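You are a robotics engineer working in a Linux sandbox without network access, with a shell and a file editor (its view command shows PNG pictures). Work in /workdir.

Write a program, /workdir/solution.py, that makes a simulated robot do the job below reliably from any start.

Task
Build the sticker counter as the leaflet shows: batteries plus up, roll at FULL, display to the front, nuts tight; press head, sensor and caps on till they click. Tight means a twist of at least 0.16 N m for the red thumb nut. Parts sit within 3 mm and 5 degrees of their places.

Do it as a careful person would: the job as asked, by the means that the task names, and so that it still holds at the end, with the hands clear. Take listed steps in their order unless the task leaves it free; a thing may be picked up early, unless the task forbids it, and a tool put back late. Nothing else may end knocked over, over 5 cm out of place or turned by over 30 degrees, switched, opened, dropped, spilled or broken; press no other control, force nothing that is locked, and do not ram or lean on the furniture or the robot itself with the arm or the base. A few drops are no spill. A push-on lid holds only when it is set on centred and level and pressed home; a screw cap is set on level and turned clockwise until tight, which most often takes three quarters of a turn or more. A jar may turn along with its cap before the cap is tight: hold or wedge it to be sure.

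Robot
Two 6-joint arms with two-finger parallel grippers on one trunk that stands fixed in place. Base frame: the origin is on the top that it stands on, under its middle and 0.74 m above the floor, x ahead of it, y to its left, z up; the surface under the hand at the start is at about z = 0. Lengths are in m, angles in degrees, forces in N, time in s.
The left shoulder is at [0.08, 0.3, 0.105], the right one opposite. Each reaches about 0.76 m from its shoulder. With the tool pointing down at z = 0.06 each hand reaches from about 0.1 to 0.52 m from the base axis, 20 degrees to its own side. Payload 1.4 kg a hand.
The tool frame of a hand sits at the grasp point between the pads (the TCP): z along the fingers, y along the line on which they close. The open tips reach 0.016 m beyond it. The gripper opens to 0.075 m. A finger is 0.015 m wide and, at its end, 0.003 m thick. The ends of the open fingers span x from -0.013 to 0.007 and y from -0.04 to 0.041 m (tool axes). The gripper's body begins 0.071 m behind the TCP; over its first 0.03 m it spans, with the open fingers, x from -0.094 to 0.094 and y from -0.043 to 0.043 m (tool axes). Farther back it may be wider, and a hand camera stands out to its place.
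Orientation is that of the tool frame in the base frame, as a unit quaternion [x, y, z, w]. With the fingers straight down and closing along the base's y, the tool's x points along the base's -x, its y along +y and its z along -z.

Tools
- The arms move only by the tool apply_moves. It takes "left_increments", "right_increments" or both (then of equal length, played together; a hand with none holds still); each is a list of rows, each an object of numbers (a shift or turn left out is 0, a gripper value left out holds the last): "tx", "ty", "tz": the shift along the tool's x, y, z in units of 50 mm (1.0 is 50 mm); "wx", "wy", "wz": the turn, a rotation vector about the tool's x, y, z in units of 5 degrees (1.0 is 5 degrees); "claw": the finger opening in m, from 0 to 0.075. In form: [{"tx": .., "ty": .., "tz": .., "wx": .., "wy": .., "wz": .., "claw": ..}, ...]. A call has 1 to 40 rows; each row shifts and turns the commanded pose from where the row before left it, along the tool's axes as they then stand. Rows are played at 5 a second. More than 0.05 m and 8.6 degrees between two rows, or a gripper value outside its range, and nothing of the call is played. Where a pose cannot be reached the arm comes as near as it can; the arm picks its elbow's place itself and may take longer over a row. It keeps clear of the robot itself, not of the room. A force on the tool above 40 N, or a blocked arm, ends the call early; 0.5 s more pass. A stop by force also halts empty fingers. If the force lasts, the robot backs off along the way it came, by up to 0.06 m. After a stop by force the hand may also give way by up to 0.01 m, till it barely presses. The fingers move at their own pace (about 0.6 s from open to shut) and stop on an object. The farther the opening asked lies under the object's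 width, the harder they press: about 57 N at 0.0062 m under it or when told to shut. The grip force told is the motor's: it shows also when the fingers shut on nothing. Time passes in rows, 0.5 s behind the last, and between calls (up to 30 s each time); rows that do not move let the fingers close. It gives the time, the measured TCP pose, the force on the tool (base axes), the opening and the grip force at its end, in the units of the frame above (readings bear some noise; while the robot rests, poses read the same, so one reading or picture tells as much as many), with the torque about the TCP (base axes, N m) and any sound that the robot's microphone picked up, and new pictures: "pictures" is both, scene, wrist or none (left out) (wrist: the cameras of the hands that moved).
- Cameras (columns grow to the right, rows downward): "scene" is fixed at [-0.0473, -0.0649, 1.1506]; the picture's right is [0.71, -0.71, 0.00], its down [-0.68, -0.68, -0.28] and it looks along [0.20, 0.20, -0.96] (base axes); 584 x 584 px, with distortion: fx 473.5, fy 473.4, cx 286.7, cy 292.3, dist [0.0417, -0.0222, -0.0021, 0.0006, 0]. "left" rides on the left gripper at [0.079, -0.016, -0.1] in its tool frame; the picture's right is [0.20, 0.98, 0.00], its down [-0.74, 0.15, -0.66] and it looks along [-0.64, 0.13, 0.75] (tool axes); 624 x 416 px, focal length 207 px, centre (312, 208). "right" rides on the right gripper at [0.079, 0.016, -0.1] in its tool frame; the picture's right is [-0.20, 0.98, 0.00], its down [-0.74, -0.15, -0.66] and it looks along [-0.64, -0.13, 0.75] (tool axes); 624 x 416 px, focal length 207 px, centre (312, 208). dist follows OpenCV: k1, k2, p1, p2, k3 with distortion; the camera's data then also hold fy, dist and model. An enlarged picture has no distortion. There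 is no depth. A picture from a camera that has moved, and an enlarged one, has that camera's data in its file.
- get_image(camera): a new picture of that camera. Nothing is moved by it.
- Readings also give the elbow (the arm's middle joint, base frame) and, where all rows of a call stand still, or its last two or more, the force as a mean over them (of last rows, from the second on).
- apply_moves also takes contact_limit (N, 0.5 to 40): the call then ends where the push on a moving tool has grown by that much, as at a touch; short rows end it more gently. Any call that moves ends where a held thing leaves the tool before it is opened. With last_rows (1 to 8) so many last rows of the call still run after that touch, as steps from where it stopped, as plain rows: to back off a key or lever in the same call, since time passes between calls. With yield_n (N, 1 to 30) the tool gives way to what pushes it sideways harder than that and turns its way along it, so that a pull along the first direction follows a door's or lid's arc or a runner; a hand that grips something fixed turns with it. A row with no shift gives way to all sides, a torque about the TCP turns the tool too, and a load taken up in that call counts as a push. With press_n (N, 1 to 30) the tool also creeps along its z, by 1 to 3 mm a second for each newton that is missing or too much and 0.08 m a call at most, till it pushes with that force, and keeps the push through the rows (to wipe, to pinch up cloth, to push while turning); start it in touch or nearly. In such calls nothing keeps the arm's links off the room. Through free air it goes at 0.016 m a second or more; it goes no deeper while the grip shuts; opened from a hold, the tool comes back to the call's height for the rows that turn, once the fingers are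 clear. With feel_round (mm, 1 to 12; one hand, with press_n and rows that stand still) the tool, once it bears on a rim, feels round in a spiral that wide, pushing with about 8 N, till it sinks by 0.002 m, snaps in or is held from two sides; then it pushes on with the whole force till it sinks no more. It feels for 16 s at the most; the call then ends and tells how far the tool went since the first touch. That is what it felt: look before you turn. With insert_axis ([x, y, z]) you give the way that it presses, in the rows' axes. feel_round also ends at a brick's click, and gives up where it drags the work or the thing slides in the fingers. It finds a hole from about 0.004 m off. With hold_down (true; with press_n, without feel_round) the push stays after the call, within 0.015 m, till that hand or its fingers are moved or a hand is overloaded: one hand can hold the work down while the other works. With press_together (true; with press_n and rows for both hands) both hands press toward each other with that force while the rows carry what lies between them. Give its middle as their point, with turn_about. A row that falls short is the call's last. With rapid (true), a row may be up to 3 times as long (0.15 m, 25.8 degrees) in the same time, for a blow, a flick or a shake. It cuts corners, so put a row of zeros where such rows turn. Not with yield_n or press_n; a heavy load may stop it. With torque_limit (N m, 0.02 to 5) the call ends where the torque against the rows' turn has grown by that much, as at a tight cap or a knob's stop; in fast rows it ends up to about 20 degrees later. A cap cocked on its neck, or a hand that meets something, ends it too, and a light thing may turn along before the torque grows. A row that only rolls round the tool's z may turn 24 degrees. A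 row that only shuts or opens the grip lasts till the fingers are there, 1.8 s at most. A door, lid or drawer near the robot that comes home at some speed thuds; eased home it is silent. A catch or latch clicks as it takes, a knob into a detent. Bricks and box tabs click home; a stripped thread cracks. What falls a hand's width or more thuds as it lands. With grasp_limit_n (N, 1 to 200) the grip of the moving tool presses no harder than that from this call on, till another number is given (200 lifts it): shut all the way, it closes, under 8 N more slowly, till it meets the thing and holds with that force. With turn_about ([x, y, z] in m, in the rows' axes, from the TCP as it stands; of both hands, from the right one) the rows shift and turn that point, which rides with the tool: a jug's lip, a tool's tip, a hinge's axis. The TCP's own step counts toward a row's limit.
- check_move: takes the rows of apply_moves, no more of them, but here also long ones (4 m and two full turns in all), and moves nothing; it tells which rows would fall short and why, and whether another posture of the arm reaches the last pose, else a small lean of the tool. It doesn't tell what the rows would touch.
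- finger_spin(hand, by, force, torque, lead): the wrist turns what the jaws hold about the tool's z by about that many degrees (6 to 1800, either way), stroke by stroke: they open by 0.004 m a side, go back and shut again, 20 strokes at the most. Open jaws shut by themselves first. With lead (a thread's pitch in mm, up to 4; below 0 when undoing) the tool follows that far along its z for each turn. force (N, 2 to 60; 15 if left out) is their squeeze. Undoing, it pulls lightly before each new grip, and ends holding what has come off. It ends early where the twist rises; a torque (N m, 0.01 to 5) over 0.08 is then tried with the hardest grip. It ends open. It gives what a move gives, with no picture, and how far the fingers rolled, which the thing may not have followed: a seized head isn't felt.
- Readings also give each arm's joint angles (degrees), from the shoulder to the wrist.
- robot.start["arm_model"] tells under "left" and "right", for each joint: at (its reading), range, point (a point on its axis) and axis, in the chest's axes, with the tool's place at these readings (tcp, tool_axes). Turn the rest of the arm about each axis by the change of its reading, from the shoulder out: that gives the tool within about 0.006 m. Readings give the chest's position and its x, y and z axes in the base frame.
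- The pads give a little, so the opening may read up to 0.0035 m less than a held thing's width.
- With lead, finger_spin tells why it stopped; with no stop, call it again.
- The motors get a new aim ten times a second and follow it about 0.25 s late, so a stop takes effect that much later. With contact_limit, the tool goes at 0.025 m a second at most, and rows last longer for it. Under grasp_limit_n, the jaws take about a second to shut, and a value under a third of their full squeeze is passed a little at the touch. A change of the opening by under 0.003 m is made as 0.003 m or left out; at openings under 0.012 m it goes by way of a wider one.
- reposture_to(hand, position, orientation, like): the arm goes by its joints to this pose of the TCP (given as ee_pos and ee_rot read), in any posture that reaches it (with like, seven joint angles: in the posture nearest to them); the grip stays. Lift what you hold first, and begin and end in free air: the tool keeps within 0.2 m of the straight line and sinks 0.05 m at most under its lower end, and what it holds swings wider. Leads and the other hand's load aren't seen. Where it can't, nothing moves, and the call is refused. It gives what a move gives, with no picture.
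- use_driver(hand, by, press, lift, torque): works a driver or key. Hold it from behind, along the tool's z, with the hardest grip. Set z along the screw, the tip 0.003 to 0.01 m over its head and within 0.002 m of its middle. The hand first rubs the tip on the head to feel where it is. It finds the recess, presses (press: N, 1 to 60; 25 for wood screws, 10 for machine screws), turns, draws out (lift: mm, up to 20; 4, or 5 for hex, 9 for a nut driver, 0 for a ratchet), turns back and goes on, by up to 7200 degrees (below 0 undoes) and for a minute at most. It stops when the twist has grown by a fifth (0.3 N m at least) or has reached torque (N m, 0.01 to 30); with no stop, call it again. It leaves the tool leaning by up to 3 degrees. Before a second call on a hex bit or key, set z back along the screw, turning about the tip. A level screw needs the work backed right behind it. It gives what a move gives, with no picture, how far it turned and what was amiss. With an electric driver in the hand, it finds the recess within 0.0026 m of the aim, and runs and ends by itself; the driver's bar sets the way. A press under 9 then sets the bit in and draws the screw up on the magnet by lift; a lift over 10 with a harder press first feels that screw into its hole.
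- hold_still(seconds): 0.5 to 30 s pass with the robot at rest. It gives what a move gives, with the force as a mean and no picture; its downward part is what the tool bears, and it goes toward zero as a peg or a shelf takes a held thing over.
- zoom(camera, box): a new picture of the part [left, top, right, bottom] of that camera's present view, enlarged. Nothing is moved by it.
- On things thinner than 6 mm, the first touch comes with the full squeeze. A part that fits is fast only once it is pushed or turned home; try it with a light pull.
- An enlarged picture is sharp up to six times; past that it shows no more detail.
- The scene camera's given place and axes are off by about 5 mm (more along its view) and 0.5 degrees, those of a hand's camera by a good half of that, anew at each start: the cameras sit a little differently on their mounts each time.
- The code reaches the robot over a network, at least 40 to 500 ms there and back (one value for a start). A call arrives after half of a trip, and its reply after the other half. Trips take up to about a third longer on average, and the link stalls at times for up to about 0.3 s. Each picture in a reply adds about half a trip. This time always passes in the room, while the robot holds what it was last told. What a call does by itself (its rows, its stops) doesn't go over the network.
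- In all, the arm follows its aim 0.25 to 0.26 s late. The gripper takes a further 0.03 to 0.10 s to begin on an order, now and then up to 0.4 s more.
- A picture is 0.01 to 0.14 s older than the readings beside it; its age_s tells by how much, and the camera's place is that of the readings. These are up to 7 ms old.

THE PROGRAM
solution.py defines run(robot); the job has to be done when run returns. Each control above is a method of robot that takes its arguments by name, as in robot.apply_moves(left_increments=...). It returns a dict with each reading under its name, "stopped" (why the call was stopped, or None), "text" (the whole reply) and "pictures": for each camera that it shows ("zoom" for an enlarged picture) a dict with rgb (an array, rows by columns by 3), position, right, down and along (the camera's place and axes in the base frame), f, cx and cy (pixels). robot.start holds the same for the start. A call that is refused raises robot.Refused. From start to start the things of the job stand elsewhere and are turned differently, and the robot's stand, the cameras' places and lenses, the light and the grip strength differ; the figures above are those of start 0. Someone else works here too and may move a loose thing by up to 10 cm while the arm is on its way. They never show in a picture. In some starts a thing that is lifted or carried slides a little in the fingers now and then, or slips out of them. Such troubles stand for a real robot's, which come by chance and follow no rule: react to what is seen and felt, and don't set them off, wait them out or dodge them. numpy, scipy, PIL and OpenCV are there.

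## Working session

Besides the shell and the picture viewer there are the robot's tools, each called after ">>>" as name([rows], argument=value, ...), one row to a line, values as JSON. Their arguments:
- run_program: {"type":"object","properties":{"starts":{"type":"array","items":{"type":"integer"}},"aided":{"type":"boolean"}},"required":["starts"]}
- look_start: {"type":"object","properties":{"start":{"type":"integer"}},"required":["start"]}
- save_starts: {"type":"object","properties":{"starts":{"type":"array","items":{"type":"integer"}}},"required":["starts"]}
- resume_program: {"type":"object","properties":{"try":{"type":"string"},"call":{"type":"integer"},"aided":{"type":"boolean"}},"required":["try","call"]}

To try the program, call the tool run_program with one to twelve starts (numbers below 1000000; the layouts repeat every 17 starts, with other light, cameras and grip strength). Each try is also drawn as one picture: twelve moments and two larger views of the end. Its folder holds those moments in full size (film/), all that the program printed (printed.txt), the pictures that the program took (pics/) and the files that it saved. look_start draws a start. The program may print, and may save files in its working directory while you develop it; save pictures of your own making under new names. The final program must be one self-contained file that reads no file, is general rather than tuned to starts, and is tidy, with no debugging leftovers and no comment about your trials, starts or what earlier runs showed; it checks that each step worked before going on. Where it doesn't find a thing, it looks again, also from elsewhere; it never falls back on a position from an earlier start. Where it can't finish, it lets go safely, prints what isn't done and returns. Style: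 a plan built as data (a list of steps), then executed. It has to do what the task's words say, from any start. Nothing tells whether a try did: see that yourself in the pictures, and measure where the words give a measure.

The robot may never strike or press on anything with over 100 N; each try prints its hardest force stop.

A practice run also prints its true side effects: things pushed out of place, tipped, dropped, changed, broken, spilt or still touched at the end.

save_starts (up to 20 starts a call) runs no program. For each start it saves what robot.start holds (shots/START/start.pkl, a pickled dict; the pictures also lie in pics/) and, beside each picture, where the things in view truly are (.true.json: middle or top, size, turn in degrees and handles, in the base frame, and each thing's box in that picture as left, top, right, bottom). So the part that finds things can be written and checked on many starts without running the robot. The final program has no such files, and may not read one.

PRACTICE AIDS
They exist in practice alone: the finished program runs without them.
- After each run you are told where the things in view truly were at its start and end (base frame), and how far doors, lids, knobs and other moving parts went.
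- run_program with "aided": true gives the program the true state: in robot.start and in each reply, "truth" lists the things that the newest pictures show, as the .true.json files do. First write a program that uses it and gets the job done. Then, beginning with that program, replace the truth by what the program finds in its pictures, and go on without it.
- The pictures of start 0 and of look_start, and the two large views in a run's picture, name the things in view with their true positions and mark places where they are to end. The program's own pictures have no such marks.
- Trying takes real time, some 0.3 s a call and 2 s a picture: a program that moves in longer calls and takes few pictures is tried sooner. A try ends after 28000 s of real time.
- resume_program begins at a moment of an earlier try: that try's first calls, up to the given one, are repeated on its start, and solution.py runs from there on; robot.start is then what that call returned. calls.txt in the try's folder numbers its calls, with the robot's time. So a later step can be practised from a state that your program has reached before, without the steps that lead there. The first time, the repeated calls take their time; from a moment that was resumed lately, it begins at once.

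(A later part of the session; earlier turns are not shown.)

```bash
cd /workdir; ls -la . src runs; wc -l src/*.py *.py
```

```text
.:
total 581920
drwxr-xr-x  8 agent agent      4096 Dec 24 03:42 .
drwxr-xr-x 22 root  root       4096 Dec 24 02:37 ..
-rw-r--r--  1 agent agent      2493 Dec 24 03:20 c1.py
-rw-r--r--  1 agent agent     74563 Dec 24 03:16 c2.pkl
-rw-r--r--  1 agent agent       677 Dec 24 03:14 c2.py
-rw-r--r--  1 agent agent      1178 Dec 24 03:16 c3.py
-rw-r--r--  1 agent agent      1559 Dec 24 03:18 c4.py
-rw-r--r--  1 agent agent      1621 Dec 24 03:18 c5.py
-rw-r--r--  1 agent agent   1087207 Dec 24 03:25 col1.pkl
-rw-r--r--  1 agent agent      1827 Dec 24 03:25 col1.py
-rw-r--r--  1 agent agent      1873 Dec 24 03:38 d1.py
-rw-r--r--  1 agent agent       749 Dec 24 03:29 d2.py
-rw-r--r--  1 agent agent       741 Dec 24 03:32 d3.py
-rw-r--r--  1 agent agent       607 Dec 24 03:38 d4.py
-rw-r--r--  1 agent agent      1850 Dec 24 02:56 dev.py
-rw-r--r--  1 agent agent      1653 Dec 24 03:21 ds.py
-rw-r--r--  1 agent agent       464 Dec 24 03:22 ds2.py
-rw-r--r--  1 agent agent       726 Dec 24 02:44 e1.py
-rw-r--r--  1 agent agent      1005 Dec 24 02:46 e2.py
-rw-r--r--  1 agent agent       957 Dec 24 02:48 e3.py
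-rw-r--r--  1 agent agent       907 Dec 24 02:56 e4.py
-rw-r--r--  1 agent agent      1612 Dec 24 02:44 exp_head.py
-rw-r--r--  1 agent agent   2314527 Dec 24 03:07 f1.pkl
-rw-r--r--  1 agent agent      2363 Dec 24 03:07 f1.py
-rw-r--r--  1 agent agent       844 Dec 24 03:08 f2.py
-rw-r--r--  1 agent agent      3334 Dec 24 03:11 f3.py
-rw-r--r--  1 agent agent       625 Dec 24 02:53 g.pkl
-rw-r--r--  1 agent agent      2002 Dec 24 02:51 geo.py
-rw-r--r--  1 agent agent      4162 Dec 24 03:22 geo2.py
-rw-r--r--  1 agent agent      1827 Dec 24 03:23 geo3.py
-rw-r--r--  1 agent agent      1654 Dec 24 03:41 geo4.py
-rw-r--r--  1 agent agent      1838 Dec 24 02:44 kin.py
-rw-r--r--  1 agent agent       732 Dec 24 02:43 kin0.py
-rw-r--r--  1 agent agent       623 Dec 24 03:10 lib.py
-rw-r--r--  1 agent agent       771 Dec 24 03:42 m1.py
-rw-r--r--  1 agent agent      1269 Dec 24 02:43 maps.py
-rw-r--r--  1 agent agent      2990 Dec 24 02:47 meas.py
-rw-r--r--  1 agent agent       737 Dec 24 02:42 mont.py
drwxr-xr-x  2 agent agent      4096 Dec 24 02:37 pics
-rw-r--r--  1 agent agent      1206 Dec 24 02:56 rec.py
drwxr-xr-x 22 agent agent      4096 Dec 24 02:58 runs
drwxr-xr-x 19 agent agent      4096 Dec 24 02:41 shots
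-rw-r--r--  1 agent agent      4800 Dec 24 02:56 solution.py
drwxr-xr-x  2 agent agent      4096 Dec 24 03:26 src
drwxr-xr-x  3 agent agent      4096 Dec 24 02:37 start0
-rw-r--r--  1 agent agent 592072815 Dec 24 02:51 t1.pkl
-rw-r--r--  1 agent agent      1447 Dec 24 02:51 t1.py
-rw-r--r--  1 agent agent       378 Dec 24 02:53 t2.py
-rw-r--r--  1 agent agent    100396 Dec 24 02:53 t3.pkl
-rw-r--r--  1 agent agent      2261 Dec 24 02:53 t3.py
-rw-r--r--  1 agent agent       825 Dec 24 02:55 t4.py
-rw-r--r--  1 agent agent       313 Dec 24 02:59 t5.py
drwxr-xr-x  2 agent agent      4096 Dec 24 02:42 v
-rw-r--r--  1 agent agent      8691 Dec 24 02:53 vis0.py

runs:
total 88
drwxr-xr-x 22 agent agent 4096 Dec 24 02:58 .
drwxr-xr-x  8 agent agent 4096 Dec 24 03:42 ..
drwxr-xr-x  4 agent agent 4096 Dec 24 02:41 002_start0
drwxr-xr-x  4 agent agent 4096 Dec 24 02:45 003_start0
drwxr-xr-x  4 agent agent 4096 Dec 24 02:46 004_start2
drwxr-xr-x  4 agent agent 4096 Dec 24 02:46 004_start8
drwxr-xr-x  4 agent agent 4096 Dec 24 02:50 005_start12
drwxr-xr-x  4 agent agent 4096 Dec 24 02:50 005_start16
drwxr-xr-x  4 agent agent 4096 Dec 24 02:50 005_start4
drwxr-xr-x  4 agent agent 4096 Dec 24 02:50 005_start5
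drwxr-xr-x  4 agent agent 4096 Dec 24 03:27 006_start0
drwxr-xr-x  4 agent agent 4096 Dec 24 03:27 006_start1
drwxr-xr-x  4 agent agent 4096 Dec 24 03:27 006_start10
drwxr-xr-x  4 agent agent 4096 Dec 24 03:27 006_start11
drwxr-xr-x  4 agent agent 4096 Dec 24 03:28 006_start14
drwxr-xr-x  4 agent agent 4096 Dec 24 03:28 006_start15
drwxr-xr-x  4 agent agent 4096 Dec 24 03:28 006_start2
drwxr-xr-x  4 agent agent 4096 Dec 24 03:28 006_start3
drwxr-xr-x  4 agent agent 4096 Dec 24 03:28 006_start6
drwxr-xr-x  4 agent agent 4096 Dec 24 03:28 006_start7
drwxr-xr-x  4 agent agent 4096 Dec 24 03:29 006_start8
drwxr-xr-x  4 agent agent 4096 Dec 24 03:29 006_start9

src:
total 52
drwxr-xr-x 2 agent agent  4096 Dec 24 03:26 .
drwxr-xr-x 8 agent agent  4096 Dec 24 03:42 ..
-rw-r--r-- 1 agent agent  3771 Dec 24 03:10 a_geom.py
-rw-r--r-- 1 agent agent  6703 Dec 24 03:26 b_shapes.py
-rw-r--r-- 1 agent agent  3246 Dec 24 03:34 c_models.py
-rw-r--r-- 1 agent agent  6309 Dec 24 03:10 d_fit.py
-rw-r--r-- 1 agent agent  6954 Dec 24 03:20 e_calib.py
-rw-r--r-- 1 agent agent 10397 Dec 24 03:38 f_detect.py
   129 src/a_geom.py
   166 src/b_shapes.py
    57 src/c_models.py
   127 src/d_fit.py
   143 src/e_calib.py
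   203 src/f_detect.py
    39 c1.py
    12 c2.py
    18 c3.py
    25 c4.py
    27 c5.py
    33 col1.py
    26 d1.py
    11 d2.py
    12 d3.py
    11 d4.py
    35 dev.py
    23 ds.py
     7 ds2.py
    19 e1.py
    17 e2.py
    22 e3.py
    19 e4.py
    27 exp_head.py
    43 f1.py
    13 f2.py
    51 f3.py
    34 geo.py
    51 geo2.py
    24 geo3.py
    24 geo4.py
    38 kin.py
    18 kin0.py
    10 lib.py
    12 m1.py
    25 maps.py
    36 meas.py
    14 mont.py
    34 rec.py
   103 solution.py
    27 t1.py
     7 t2.py
    41 t3.py
    14 t4.py
     6 t5.py
   161 vis0.py
  1994 total
```

```bash
cd /workdir; cat src/a_geom.py src/b_shapes.py src/c_models.py
```

```text
"""Builds the sticker counter of the leaflet with a two-armed robot."""
import itertools
from collections import namedtuple

import cv2
import numpy as np
from scipy.spatial import ConvexHull
from scipy.spatial.transform import Rotation

MM = 0.001
DEG = np.pi / 180
UP = np.array([0.0, 0.0, 1.0])
SIDE = {"left": 1, "right": -1}


# ---------------------------------------------------------------- poses

def rot(vector):
    return cv2.Rodrigues(np.asarray(vector, float))[0]


def pose(R=None, p=(0, 0, 0)):
    T = np.eye(4)
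    T[:3, 3] = p
    if R is not None:
        T[:3, :3] = R
    return T


def upright(x, y, z=0.0, yaw=0.0):
    return pose(rot(UP * yaw), (x, y, z))


def inv(T):
    return pose(T[:3, :3].T, -T[:3, :3].T @ T[:3, 3])


def put(T, points):
    return np.asarray(points, float) @ T[:3, :3].T + T[:3, 3]


def shifted(T, by):
    return pose(T[:3, :3], T[:3, 3] + by)


def twist(x):
    """The pose for a rotation vector x[:3] and a shift x[3:]."""
    return pose(rot(x[:3]), x[3:])


def untwist(T):
    return np.r_[Rotation.from_matrix(T[:3, :3]).as_rotvec(), T[:3, 3]]


def heading(T):
    return np.arctan2(T[1, 0], T[0, 0])


def wrap(angle, period=2 * np.pi):
    return (angle + period / 2) % period - period / 2


def norm(v):
    return np.linalg.norm(v, axis=-1)


def unit(v):
    return v / np.maximum(norm(v), 1e-12)[..., None]


def grid(*axes):
    return np.stack(np.meshgrid(*axes, indexing="ij"), -1).reshape(-1, len(axes))


def tool_rot(yaw, lean):
    """Fingers down and closing level; they lean forward along the heading yaw."""
    return rot(UP * yaw) @ rot([0, np.pi - lean, 0])


# ---------------------------------------------------------------- kinematics

JOINT_LOW = np.array([-148, -88, 2, -88, -88, -118]) * DEG
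JOINT_HIGH = np.array([148, 118, 175, 88, 88, 118]) * DEG
JOINT_AXES = np.eye(3)[[2, 1, 1, 1, 2, 0]]
LINKS = np.array([[0.02, 0, 0], [0, 0, 0.264], [0.245, 0, 0.06], [0.074, 0, 0], [0, 0, 0]])
FLANGE = pose(rot([0, np.pi / 2, 0])) @ pose(None, (0.044, 0, 0.1663))


def shoulder(side):
    return np.array([0.06, 0.3 * SIDE[side], 0.105])


def joint_frames(side, q):
    """The frames of the six joints and, last, of the tool."""
    frames, T = [], np.eye(4)
    for link, axis, angle in zip([shoulder(side), *LINKS], JOINT_AXES, q - [0, 0, np.pi / 2, 0, 0, 0]):
        T = T @ pose(rot(axis * angle), link)
        frames.append(T)
    return frames + [T @ FLANGE]


def forward(side, q):
    return joint_frames(side, q)[-1]


def inverse(side, T):
    """Joint angles (elbow up) for tool poses T[..., 4, 4]; NaN where out of reach."""
    x, y, z, p = (T[..., :3, k] for k in range(4))
    w = p - 0.1663 * z - 0.044 * x - shoulder(side)
    q1 = np.arctan2(w[..., 1], w[..., 0])
    out = np.stack([np.cos(q1), np.sin(q1), 0 * q1], -1)
    across = np.cross(UP, out)
    q5 = np.arcsin(np.clip((z * across).sum(-1), -1, 1))
    pitch = np.arctan2(-z[..., 2], (z * out).sum(-1))
    q6 = np.arctan2((x * across).sum(-1), (y * across).sum(-1))
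    r = np.hypot(w[..., 0], w[..., 1]) - 0.02 - 0.074 * np.cos(pitch)
    h = w[..., 2] + 0.074 * np.sin(pitch)
    d, upper, fore = np.hypot(r, h), 0.264, np.hypot(0.245, 0.06)
    with np.errstate(invalid="ignore"):
        q2 = np.arctan2(r, h) - np.arccos((upper**2 + d**2 - fore**2) / (2 * upper * d))
        q3 = np.pi - np.arccos((upper**2 + fore**2 - d**2) / (2 * upper * fore)) + np.arctan2(0.06, 0.245)
    return np.stack([q1, q2, q3, pitch + np.pi / 2 - q2 - q3, q5, q6], -1)


def joint_margin(q):
    """How far (rad) the joints are from their ends and the elbow from being straight."""
    gap = np.minimum(q - JOINT_LOW, JOINT_HIGH - q).min(-1)
    return np.nan_to_num(np.minimum(gap, (q[..., 2] - 35 * DEG) / 2), nan=-1.0)


# ---------------------------------------------------------------- shapes (given in mm)
# A model is a list of pieces.  A piece tells its edges and its skin as seen from an
# eye, the planes that bound it (for hiding) and its distance from points.

def spaced(a, b, step):
    n = max(2, int(norm(b - a) / step))
    return a + (b - a) * ((np.arange(n) + 0.5) / n)[:, None]


def circle(n):
    angle = np.arange(n) * 2 * np.pi / n
    return np.c_[np.cos(angle), np.sin(angle), 0 * angle]


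def along_line(a, b, normal, step):
    X = spaced(a, b, step)
    return X, np.tile(unit(b - a), (len(X), 1)), np.tile(normal, (len(X), 1))


class Piece:
    planes = None
    stuff = None

    def edges(self, eye, step):
        return ()

    def skin(self, eye, step):
        return np.zeros((0, 3))

    def distance(self, X):
        return np.full(X.shape[:-1], np.inf)


class Ring(Piece):
    """A level circle; with stuff, a patch of that colour on the face that it lies in."""

    def __init__(self, r, z, stuff=None, x=0, y=0, inner=0):
        self.centre, self.r, self.inner, self.stuff = np.array([x, y, z]) * MM, r * MM, inner * MM, stuff

    def edges(self, eye, step):
        N = circle(int(np.clip(2 * np.pi * self.r / step, 10, 90)))
        yield self.centre + self.r * N, np.cross(UP, N), N

    def skin(self, eye, step):
        if self.stuff is None:
            return super().skin(eye, step)
        radii = spaced(np.array([self.inner]), np.array([self.r]), step)[:, 0]
        return np.concatenate([self.centre + r * circle(max(6, int(2 * np.pi * r / step))) for r in radii])


class Drum(Piece):
    """An upright cylinder; its top face is open inside the radius inner."""

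    def __init__(self, r, z0, z1, stuff, x=0, y=0, inner=0, rims=(True, True)):
        self.centre, self.r, self.stuff = np.array([x, y, (z0 + z1) / 2]) * MM, r * MM, stuff
        self.half = (z1 - z0) / 2 * MM
        self.top = Ring(r, z1, stuff, x, y, inner) if inner < r else Piece()
        self.rims = [Ring(r, z, None, x, y) for z, shown in zip((z0, z1), rims) if shown]
        N = np.r_[circle(12), [UP, -UP]]
        self.planes = np.c_[N, N @ self.centre + np.r_[[0.95 * self.r] * 12, [self.half - 0.2 * MM] * 2]]

    def flank(self, eye, share):
        """The normal of the wall at a share (-1 to 1) of its visible arc."""
        d = (eye - self.centre)[:2]
        angle = np.arctan2(d[1], d[0]) + share * np.arccos(min(self.r / norm(d), 1))
        return np.array([np.cos(angle), np.sin(angle), 0])

    def edges(self, eye, step):
        for rim in self.rims:
            yield from rim.edges(eye, step)
        if norm((eye - self.centre)[:2]) > self.r:
            for n in (self.flank(eye, -1), self.flank(eye, 1)):
                middle = self.centre + self.r * n
                yield along_line(middle - self.half * UP, middle + self.half * UP, n, step)

    def skin(self, eye, step):
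        wall = [self.centre + self.r * self.flank(eye, share) for share in np.linspace(-0.5, 0.5, 2 + int(self.r / step))]
        wall = [spaced(m - self.half * UP, m + self.half * UP, 1.5 * step) for m in wall if self.half > 2 * MM]
        return np.concatenate([self.top.skin(eye, step), *wall])

    def distance(self, X):
        d = X - self.centre
        return gap_to_box(np.stack([norm(d[..., :2]) - self.r, abs(d[..., 2]) - self.half], -1))


class Block(Piece):
    """A box whose edges are rounded with the radius soft."""

    def __init__(self, sx, sy, z0, z1, stuff, x=0, y=0, soft=0):
        self.centre, self.half = np.array([x, y, (z0 + z1) / 2]) * MM, np.array([sx, sy, z1 - z0]) * MM / 2
        self.soft, self.stuff = soft * MM, stuff
        N = np.r_[np.eye(3), -np.eye(3)]
        self.planes = np.c_[N, N @ self.centre + np.tile(self.half, 2) - 0.2 * MM - 0.45 * self.soft]

    def edges(self, eye, step):
        E, half = np.eye(3), self.half - self.soft
        for k, a, b in itertools.product(range(3), (-1, 1), (-1, 1)):
            u, v = a * E[(k + 1) % 3], b * E[(k + 2) % 3]
            middle = self.centre + half * (u + v)
            sight = (eye - middle) * (1 - E[k])
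            faces = int(sight @ u > self.soft) + int(sight @ v > self.soft)
            if faces == 0 or (faces == 2 and self.soft > 1.2 * MM):
                continue
            n = unit(np.cross(E[k], sight))
            n *= np.sign(n @ (u + v))
            middle = middle + self.soft * (0.7 * (u + v) if faces == 2 else n)
            yield along_line(middle - half[k] * E[k], middle + half[k] * E[k], n, step)

    def skin(self, eye, step):
        ticks = [spaced(np.array([-h]), np.array([h]), step)[:, 0] for h in self.half]
        facing = np.sign(eye - self.centre) * self.half
        return self.centre + np.concatenate([grid(*ticks[:k], [facing[k]], *ticks[k + 1:]) for k in range(3)])

    def distance(self, X):
        return gap_to_box(abs(X - self.centre) - self.half)


class Patch(Piece):
    """A coloured rectangle on a level face."""

    def __init__(self, sx, sy, z, stuff):
        self.centre, self.half, self.stuff = UP * z * MM, np.array([sx, sy]) * MM / 2, stuff

    def skin(self, eye, step):
        return self.centre + grid(*[spaced(np.array([-h]), np.array([h]), step)[:, 0] for h in self.half], [0.0])


class Wire(Piece):
    """An outline given by its corners, with the direction in which the outside lies."""

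    def __init__(self, corners, outward, stuff):
        self.corners, self.outward, self.stuff = np.array(corners) * MM, np.array(outward, float), stuff
        self.centre = self.corners.mean(0)

    def edges(self, eye, step):
        for a, b in zip(self.corners, self.corners[1:]):
            yield along_line(a, b, self.outward, step)


class Hull(Piece):
    """A convex body that only hides things and is kept clear of."""

    def __init__(self, corners):
        self.centre = np.mean(corners, 0) * MM
        planes = np.unique(np.round(ConvexHull(np.array(corners) * MM).equations, 6), axis=0)
        self.planes = planes * [1, 1, 1, -1]

    def distance(self, X):
        return (X @ self.planes[:, :3].T - self.planes[:, 3]).max(-1)


def gap_to_box(excess):
    return norm(np.maximum(excess, 0)) + np.minimum(excess.max(-1), 0)


def hidden(model, eye, X):
    """Which of the points X the model hides from the eye."""
    out = np.zeros(len(X), bool)
    for piece in model:
        if piece.planes is not None:
            rate = (X - eye) @ piece.planes[:, :3].T
            t = (piece.planes[:, 3] - piece.planes[:, :3] @ eye) / np.where(abs(rate) < 1e-12, 1e-12, rate)
            out |= np.where(rate < 0, t, 0).max(1).clip(0) < np.where(rate >= 0, t, 1).min(1).clip(None, 1)
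    return out


# ---------------------------------------------------------------- the kit and the robot

SPINDLES = [(-85, 22), (85, 22)]
PINS = [(-62, -54), (58, -54), (116, -50)]
CELLS = [(-12, 42), (12, 42)]
HOLDER, SOCKET = (0, 42), (0, -54)

BASE = [Block(279.4, 149.1, 2.1, 20, "plate", soft=3.7),
        Block(45.8, 21.9, 20, 45.6, "black", *HOLDER),
        Block(28.6, 32.7, 20, 29.5, "black", *SOCKET)]
BASE += [Ring(7.5, 45.6, None, *at) for at in CELLS]
for at in SPINDLES:
    BASE += [Drum(5, 20, 85.3, "steel", *at, rims=(False, True)),
             Drum(4, 85.3, 99, "steel", *at, rims=(False, False)), Ring(3, 100, None, *at)]
for at in PINS:
    BASE += [Drum(7, 20, 34, "steel", *at, rims=(False, True)),
             Drum(3, 34, 77, "steel", *at, rims=(False, False)), Ring(2, 78, None, *at)]


def finger_outline(width):
    half = width / 2 / MM
    return [Wire([(x, k * (half + y), z) for x, y, z in corners], np.multiply(outward, (1, k, 1)), "finger")
            for k in (-1, 1) for corners, outward in (
                ([(6.15, 2.8, 16.07), (6.34, 7.7, -11.8), (6.5, 21.25, -44.45)], (0, 1, 0)),
                ([(6.33, 0, 15.45), (-4.68, 0, 15.57), (-17.37, 0.05, 1.7), (-36.6, 1.35, -19.5)], (0, -1, 0)))]


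def hand_screen(width):
    """What of the hand hides the view of its own camera."""
    half = width / 2 / MM
    tip = [(7, -0.6, 16.8), (7, 3.5, 16.8), (-5.5, -0.6, 16.8), (-5.5, 3.5, 16.8)]
    waist = [(7, -0.6, -12), (7, 8.5, -12), (-31, -0.6, -12), (-31, 8.5, -12)]
    root = [(8, -0.6, -72), (8, 34, -72), (-86, -0.6, -72), (-86, 34, -72)]
    return [Hull([(x, k * (half + y), z) for x, y, z in corners])
            for k in (-1, 1) for corners in (tip + waist, waist + root)] + [Block(110, 120, -200, -62, None, x=-42)]


Kind = namedtuple("Kind", "count model height radius")
KINDS = {
    "battery": Kind(2, [Drum(6.85, 0, 33.7, "green", inner=7), Drum(6.85, 33.7, 48.3, "gold", inner=3.5, rims=(False, True)),
                        Ring(2.6, 50)], 50, 7),
    "sensor": Kind(1, [Block(21.8, 10.7, 0, 54, "yellow", y=k * 7.55) for k in (-1, 1)] + [Block(21, 6, 0, 20, "yellow")], 54, 17),
    "head": Kind(1, [Block(55, 31, 0, 62, "side"), Patch(53, 29, 62, "grey")], 62, 32),
    "bush": Kind(2, [Drum(13.85, 0, 12, "gold", inner=6), Ring(5.15, 12, "hole")], 12, 14),
    "platter": Kind(2, [Drum(45.1, 0, 2, "orange", inner=12), Drum(12.25, 2, 32.6, "orange", inner=13),
                        Ring(10.45, 36, "orange", inner=6), Ring(5.1, 36, "hole")], 36, 45),
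    "roll": Kind(1, [Drum(28.85, 0, 34, "print", inner=29), Ring(28, 34, "cream", inner=16), Ring(12.7, 34, "hole")], 34, 29),
    "core": Kind(1, [Drum(15.8, 0, 34, "brown", inner=13), Ring(12.6, 34, "hole")], 34, 16),
    "flange": Kind(2, [Drum(42.1, 0, 3, "clear", inner=13, rims=(False, True)), Drum(11.9, 3, 14.6, "blue", inner=6),
                       Ring(5.05, 15, "hole")], 15, 42),
    "nut": Kind(2, [Drum(13.45, 1.5, 12, "red", inner=8), Ring(7.1, 13, "gold", inner=4.5), Ring(4.1, 13, "hole")], 13, 14),
    "roller": Kind(3, [Drum(8.95, 0, 36, "shade", inner=9), Ring(8.95, 36, "white", inner=4), Ring(3.05, 36, "bore")], 36, 9),
    "cap": Kind(3, [Drum(7.3, 0, 11.3, "black")], 12, 7.5),
}

BOXES = ("head", "sensor")
```

```bash
cd /workdir; cat src/d_fit.py src/e_calib.py
```

```text
# ---------------------------------------------------------------- fitting models to pictures

class View:
    """A picture with its camera pose T and the things (model, pose) that screen it."""

    def __init__(self, picture):
        self.rgb = picture["rgb"].astype(np.float32)
        u, _, vt = np.linalg.svd(np.array([picture["right"], picture["down"], picture["along"]]).T)
        self.T = self.told = pose(u @ vt, picture["position"])
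        self.f, self.middle = picture["f"], np.array([picture["cx"], picture["cy"]]) - 0.5
        self.size = np.array(self.rgb.shape[1::-1])
        self.screens = []
        self.memo = {}

    def pixels(self, X):
        """Pixels of points in the camera's frame."""
        return self.middle + self.f * X[..., :2] / np.maximum(X[..., 2:], 1e-3)

    def project(self, X):
        return self.pixels(put(inv(self.T), X))

    def inside(self, uv, border=0):
        return ((uv >= border) & (uv <= self.size - 1 - border)).all(-1)

    def on_level(self, uv, z):
        """Where the rays through pixels meet the level z (far off, if they rise)."""
        rays = np.concatenate([(uv - self.middle) / self.f, np.ones_like(uv[..., :1])], -1) @ self.T[:3, :3].T
        return self.T[:3, 3] + rays * ((z - self.T[2, 3]) / np.minimum(rays[..., 2:], -1e-3))

    def sample(self, uv, image=None):
        uv = uv.astype(np.float32)
        return cv2.remap(self.rgb if image is None else image, uv[..., 0], uv[..., 1],
                         cv2.INTER_LINEAR, borderMode=cv2.BORDER_REPLICATE)

    def shows(self, X, others=()):
        """Which points are in the picture and not screened."""
        Xc = put(inv(self.T), X)
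        ok = (Xc[:, 2] > 0.02) & self.inside(self.pixels(Xc), 4)
        for model, T in [(m, self.T @ C) for m, C in self.screens] + list(others):
            M = inv(T)
            ok[ok] = ~hidden(model, put(M, self.T[:3, 3]), put(M, X[ok]))
        return ok


Outline = namedtuple("Outline", "X uv normal piece")
Fit = namedtuple("Fit", "T info support count")


def outline(model, T, view, spacing=6, others=()):
    """The visible edge points of a model: in its frame, in the picture, and their outward normals."""
    C = inv(view.T) @ T
    eye = inv(C)[:3, 3]
    rows = [(*edge, np.full(len(edge[0]), k)) for k, piece in enumerate(model)
            for edge in piece.edges(eye, spacing * max(norm(piece.centre - eye), 0.05) / view.f)]
    X, D, N, K = (np.concatenate(column) for column in zip(*rows))
    ok = view.shows(put(T, X), others) & ~hidden(model, eye, X)
    X, D, N, K = X[ok], D[ok], N[ok], K[ok]
    uv = view.pixels(put(C, X))
    normal = unit(view.pixels(put(C, X + 1e-4 * D)) - uv)[:, ::-1] * [-1, 1]
    normal *= np.sign(((view.pixels(put(C, X + 1e-4 * N)) - uv) * normal).sum(1) + 1e-12)[:, None]
    return Outline(X, uv, normal, K)


def edge_candidates(view, model, line, reach):
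    """Offsets (px) of the colour steps across each edge point, and their weights."""
    steps = np.arange(-reach - 3, reach + 4.0)
    across = line.uv[:, None] + steps[None, :, None] * line.normal[:, None]
    sideways = (line.normal[:, ::-1] * [-1, 1])[:, None]
    P = sum(view.sample(across + k * sideways) for k in (-1.5, 0, 1.5)) / 3
    slope = norm((P[:, 3:-1] - P[:, 1:-3]) * 0.5 + (P[:, 4:] - P[:, :-4]) * 0.25)
    a, b, c = slope[:, :-2], slope[:, 1:-1], slope[:, 2:]
    offset = steps[3:-3] + np.clip(0.5 * (a - c) / np.minimum(a - 2 * b + c, -1e-6), -0.5, 0.5)
    weight = np.clip((b / (P[:, 3:-3].mean(2) + 30) - 0.05) / 0.25, 0, 1) * (b >= a) * (b > c)
    inner, outer = P[:, :-6].mean(2), P[:, 6:].mean(2)
    dark = np.array([model[k].stuff in ("plate", "finger") for k in line.piece])
    weight[dark] *= 3 * ((outer > 1.3 * inner) & (inner < 130))[dark]
    return offset, weight


def fit_edges(model, T, views, prior, reaches=(12, 6, 3, 2), others=(), spacing=6):
    """Refines the pose T of a model; prior is the information on its twist about T."""
    T0, fit = T, Fit(T, 0 * prior, 0.0, 0)
    for reach in reaches:
        seen = []
        for view in views:
            line = outline(model, T, view, spacing, others)
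            if len(line.X) > 3:
                width = int(reach * max(1, (view.f / 210) ** 0.7)) + 1
                seen.append((view, line, width, *edge_candidates(view, model, line, width)))
        for k in range(5 if seen else 0):
            info, pull, found = np.zeros((6, 6)), -prior @ untwist(inv(T0) @ T), []
            for view, line, width, offset, weight in seen:
                C = inv(view.T) @ T
                Xc = put(C, line.X)
                sigma = max(0.5 * width * 0.75**k, 0.6)
                miss = offset - ((view.pixels(Xc) - line.uv) * line.normal).sum(1)[:, None]
                share = weight * np.exp(-0.5 * (miss / sigma) ** 2)
                total = share.sum(1)
                rate = np.c_[line.normal, -(line.normal * Xc[:, :2]).sum(1) / Xc[:, 2]] @ C[:3, :3] * view.f / Xc[:, 2:]
                J = np.c_[np.cross(line.X, rate), rate]
                found.append(total / (total + 0.15))
                W = found[-1] / (2.5 * sigma) ** 2
                info += J.T @ (J * W[:, None])
                pull += J.T @ (W * (share * miss).sum(1) / (total + 1e-9))
            T = T @ twist(np.linalg.solve(info + prior, pull))
            found = np.concatenate(found)
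            fit = Fit(T, info, found.mean(), len(found))
    return fit


def best_outline(model, tries, view, blur=3):
    """Of the poses tries, the one at which the outline of a dark model fits best."""
    line = outline(model, tries[len(tries) // 2], view)
    if len(line.X) < 4:
        return tries[len(tries) // 2]
    light = cv2.GaussianBlur(np.log(view.rgb.mean(2) + 20), (0, 0), blur)
    slope = np.dstack([cv2.Sobel(light, cv2.CV_32F, 1, 0), cv2.Sobel(light, cv2.CV_32F, 0, 1)]) * blur / 8
    C = inv(view.T) @ np.array(tries)
    uv = view.pixels(np.einsum("hij,nj->hni", C[:, :3, :3], line.X) + C[:, None, :3, 3])
    return tries[int(np.clip((view.sample(uv, slope) * line.normal).sum(2), -0.25, 0.25).mean(1).argmax())]


def spread(turn, shift):
    """Information matrix of a twist from its standard deviations (degrees, mm)."""
    return np.diag(np.r_[np.broadcast_to(turn, 3) * DEG, np.broadcast_to(shift, 3) * MM] ** -2.0)


# ---------------------------------------------------------------- where the hands truly are

def adjoint(T):
    R = T[:3, :3]
    return np.block([[R, np.zeros((3, 3))], [np.cross(T[:3, 3], R.T).T, R]])


class Kinematics:
    """Turns the poses that an arm reads into true ones.

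    x holds six joint offsets, the sag of three joints, a shift beyond the one that makes the
    tool's place right at the home pose, and a small turn of the tool.
    """

    SIGMA = np.r_[0.7, 0.7, 1.5, 3, 2, 3, 2, 4, 5, 1.5, 1.5, 1.5, 0.25, 0.25, 0.25] * np.repeat([DEG, MM, DEG], [9, 3, 3])

    def __init__(self, side, mount):
        self.side, self.told_mount, self.mount = side, mount, mount
        self.home = inverse(side, pose(tool_rot(0, 0), (0.4, 0.3 * SIDE[side], 0.135)))
        self.set(np.zeros(len(self.SIGMA)))

    def set(self, x):
        self.x, self.turn = x, pose(rot(x[12:]))
        drift = forward(self.side, self.home + self.offsets(self.home)) - forward(self.side, self.home)
        self.shift = x[9:12] - drift[:3, 3]

    @staticmethod
    def levers(q):
        """How far (m) the hand's weight hangs out from the three pitching joints."""
        upper, fore, hand = (q[..., 1:k].sum(-1) for k in (2, 3, 4))
        wrist = 0.13 * np.sin(hand)
        elbow = wrist + 0.245 * np.sin(fore) - 0.06 * np.cos(fore)
        return np.stack([elbow + 0.264 * np.sin(upper), elbow, wrist], -1)

    def offsets(self, q):
        return self.x[:6] + (self.x[6:9] * (self.levers(q) - self.levers(self.home))) @ np.eye(6)[1:4]

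    def true(self, read):
        q = inverse(self.side, read)
        return shifted(forward(self.side, q + self.offsets(q)), self.shift) @ self.turn

    def joints_for(self, true):
        q = inverse(self.side, pose(None, -self.shift) @ true @ inv(self.turn))
        return q - self.offsets(q - self.x[:6])

    def camera(self, view):
        return self.true(view.told @ inv(self.told_mount)) @ self.mount

    def camera_rates(self, view):
        """The camera's twist in the room for each entry of x."""
        def joint_twists(q):
            frames = [shifted(F, self.shift) for F in joint_frames(self.side, q + self.offsets(q))]
            return np.array([adjoint(F)[:, :3] @ axis for F, axis in zip(frames, JOINT_AXES)]).T, frames[-1]

        q = inverse(self.side, view.told @ inv(self.told_mount))
        (joints, tool), (at_home, home) = joint_twists(q), joint_twists(self.home)
        drift = np.eye(6)[:, 3:] @ (adjoint(pose(None, -home[:3, 3])) @ at_home)[3:]
        sag = joints[:, 1:4] * (self.levers(q) - self.levers(self.home))
        return np.c_[joints - drift, sag, np.eye(6)[:, 3:], adjoint(tool)[:, :3]]


Sighting = namedtuple("Sighting", "kinematics view thing seen weight")


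def sighting(kinematics, view, thing, fit, shape_error):
    """A fit kept for calibration: the thing's pose in the camera and the weight of its twist."""
    seen = inv(view.T) @ fit.T
    A = adjoint(inv(seen) @ inv(kinematics.mount))
    noise = np.linalg.inv(fit.info + spread(30, 100)) + A @ np.linalg.inv(spread(0.2, 0.6)) @ A.T
    return Sighting(kinematics, view, thing, seen, np.linalg.inv(noise + np.linalg.inv(shape_error)))


def adjust(sightings, rounds=6):
    """Fits the arms' errors and the places of the things (upright on the table) to all sightings."""
    arms = list(dict.fromkeys(s.kinematics for s in sightings))
    things = list(dict.fromkeys(s.thing for s in sightings))
    n, flat = len(Kinematics.SIGMA), [2, 3, 4]
    prior = np.r_[np.tile(Kinematics.SIGMA, len(arms)), np.tile([1, 0.1, 0.1], len(things))] ** -2.0
    for k in range(rounds):
        info = np.diag(prior)
        pull = -prior * np.r_[np.ravel([a.x for a in arms]), np.zeros(3 * len(things))]
        cameras = {s.view: s.kinematics for s in sightings}
        cameras = {view: (arm.camera(view), arm.camera_rates(view)) for view, arm in cameras.items()}
        misses = []
        for s in sightings:
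            camera, rates = cameras[s.view]
            miss = untwist(inv(s.thing.T) @ camera @ s.seen)
            J = np.c_[adjoint(inv(s.thing.T)) @ rates, -np.eye(6)[:, flat]]
            at = np.r_[n * arms.index(s.kinematics) + np.arange(n), n * len(arms) + 3 * things.index(s.thing) + np.arange(3)]
            misses.append(miss @ s.weight @ miss)
            W = s.weight / (1 + misses[-1] / max(12, 3000 / 4**k))
            info[np.ix_(at, at)] += J.T @ W @ J
            pull[at] -= J.T @ W @ miss
        step = np.linalg.solve(info, pull)
        for arm, x in zip(arms, step[:n * len(arms)].reshape(-1, n)):
            arm.set(arm.x + x)
        for thing, (turn, x, y) in zip(things, step[n * len(arms):].reshape(-1, 3)):
            thing.T = thing.T @ upright(x, y, 0, turn)
    return np.array(misses)


def fit_mount(kinematics, view, width):
    """Finds where the camera sits on its hand from a picture of the open fingers."""
    model, camera = finger_outline(width), view.T
    view.T = kinematics.told_mount
    T = best_outline(model, [pose(None, p) for p in grid(*[np.arange(-9, 10) * MM] * 3)], view)
    A = adjoint(inv(kinematics.told_mount))
    fit = fit_edges(model, T, [view], A.T @ spread(0.2, 8) @ A, (4, 2, 1))
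    view.T = camera
    kinematics.mount = inv(fit.T) @ kinematics.told_mount
    return fit.support


def guess_base(views):
    """The rough pose of the dark plate (up to a half turn) from uncalibrated views."""
    cell, corner = 5 * MM, np.array([0.0, -0.6])
    xs, ys = (corner[k] + cell * np.arange(n) for k, n in enumerate((130, 240)))
    X = grid(xs, ys, [0.015])
    dark, count = np.zeros(len(X)), np.full(len(X), 0.5)
    for view in views:
        ok = view.shows(X) & (norm(X - view.T[:3, 3]) < 2 * view.T[2, 3])
        if ok.sum() > 500:
            light = view.sample(view.project(X).reshape(len(xs), len(ys), 2)).mean(2).ravel()
            dark += ok * np.clip(4 * (0.62 - light / np.percentile(light[ok], 80)), -1, 1)
            count += ok
    dark, best = (dark / count).reshape(len(xs), len(ys)), (-np.inf, None)
    ticks = cell * np.arange(-38, 39)
    for yaw in np.arange(0, 180, 3) * DEG:
        gap = BASE[0].distance(grid(ticks, ticks, [0.0]) @ rot(UP * yaw) * [1, 1, 0] + BASE[0].centre)
        kernel = (gap < 0) / (gap < 0).sum() - ((gap > 0) & (gap < 0.025)) / ((gap > 0) & (gap < 0.025)).sum()
        score = cv2.filter2D(dark, -1, kernel.reshape(len(ticks), -1), borderType=cv2.BORDER_CONSTANT)
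        i, j = np.unravel_index(score.argmax(), score.shape)
        best = max(best, (score[i, j], upright(xs[i], ys[j], 0, yaw)), key=lambda b: b[0])
    return best[1]


def search_base(view, T):
    """Fits the base in a view whose camera may point several degrees off."""
    turns = grid(np.arange(-8, 9), np.arange(-8, 9), np.arange(-8, 9, 2)) * DEG
    T = best_outline(BASE[:1], [view.T @ pose(rot(w)) @ inv(view.T) @ T for w in turns], view)
    return fit_edges(BASE, T, [view], spread(4, 20))
```

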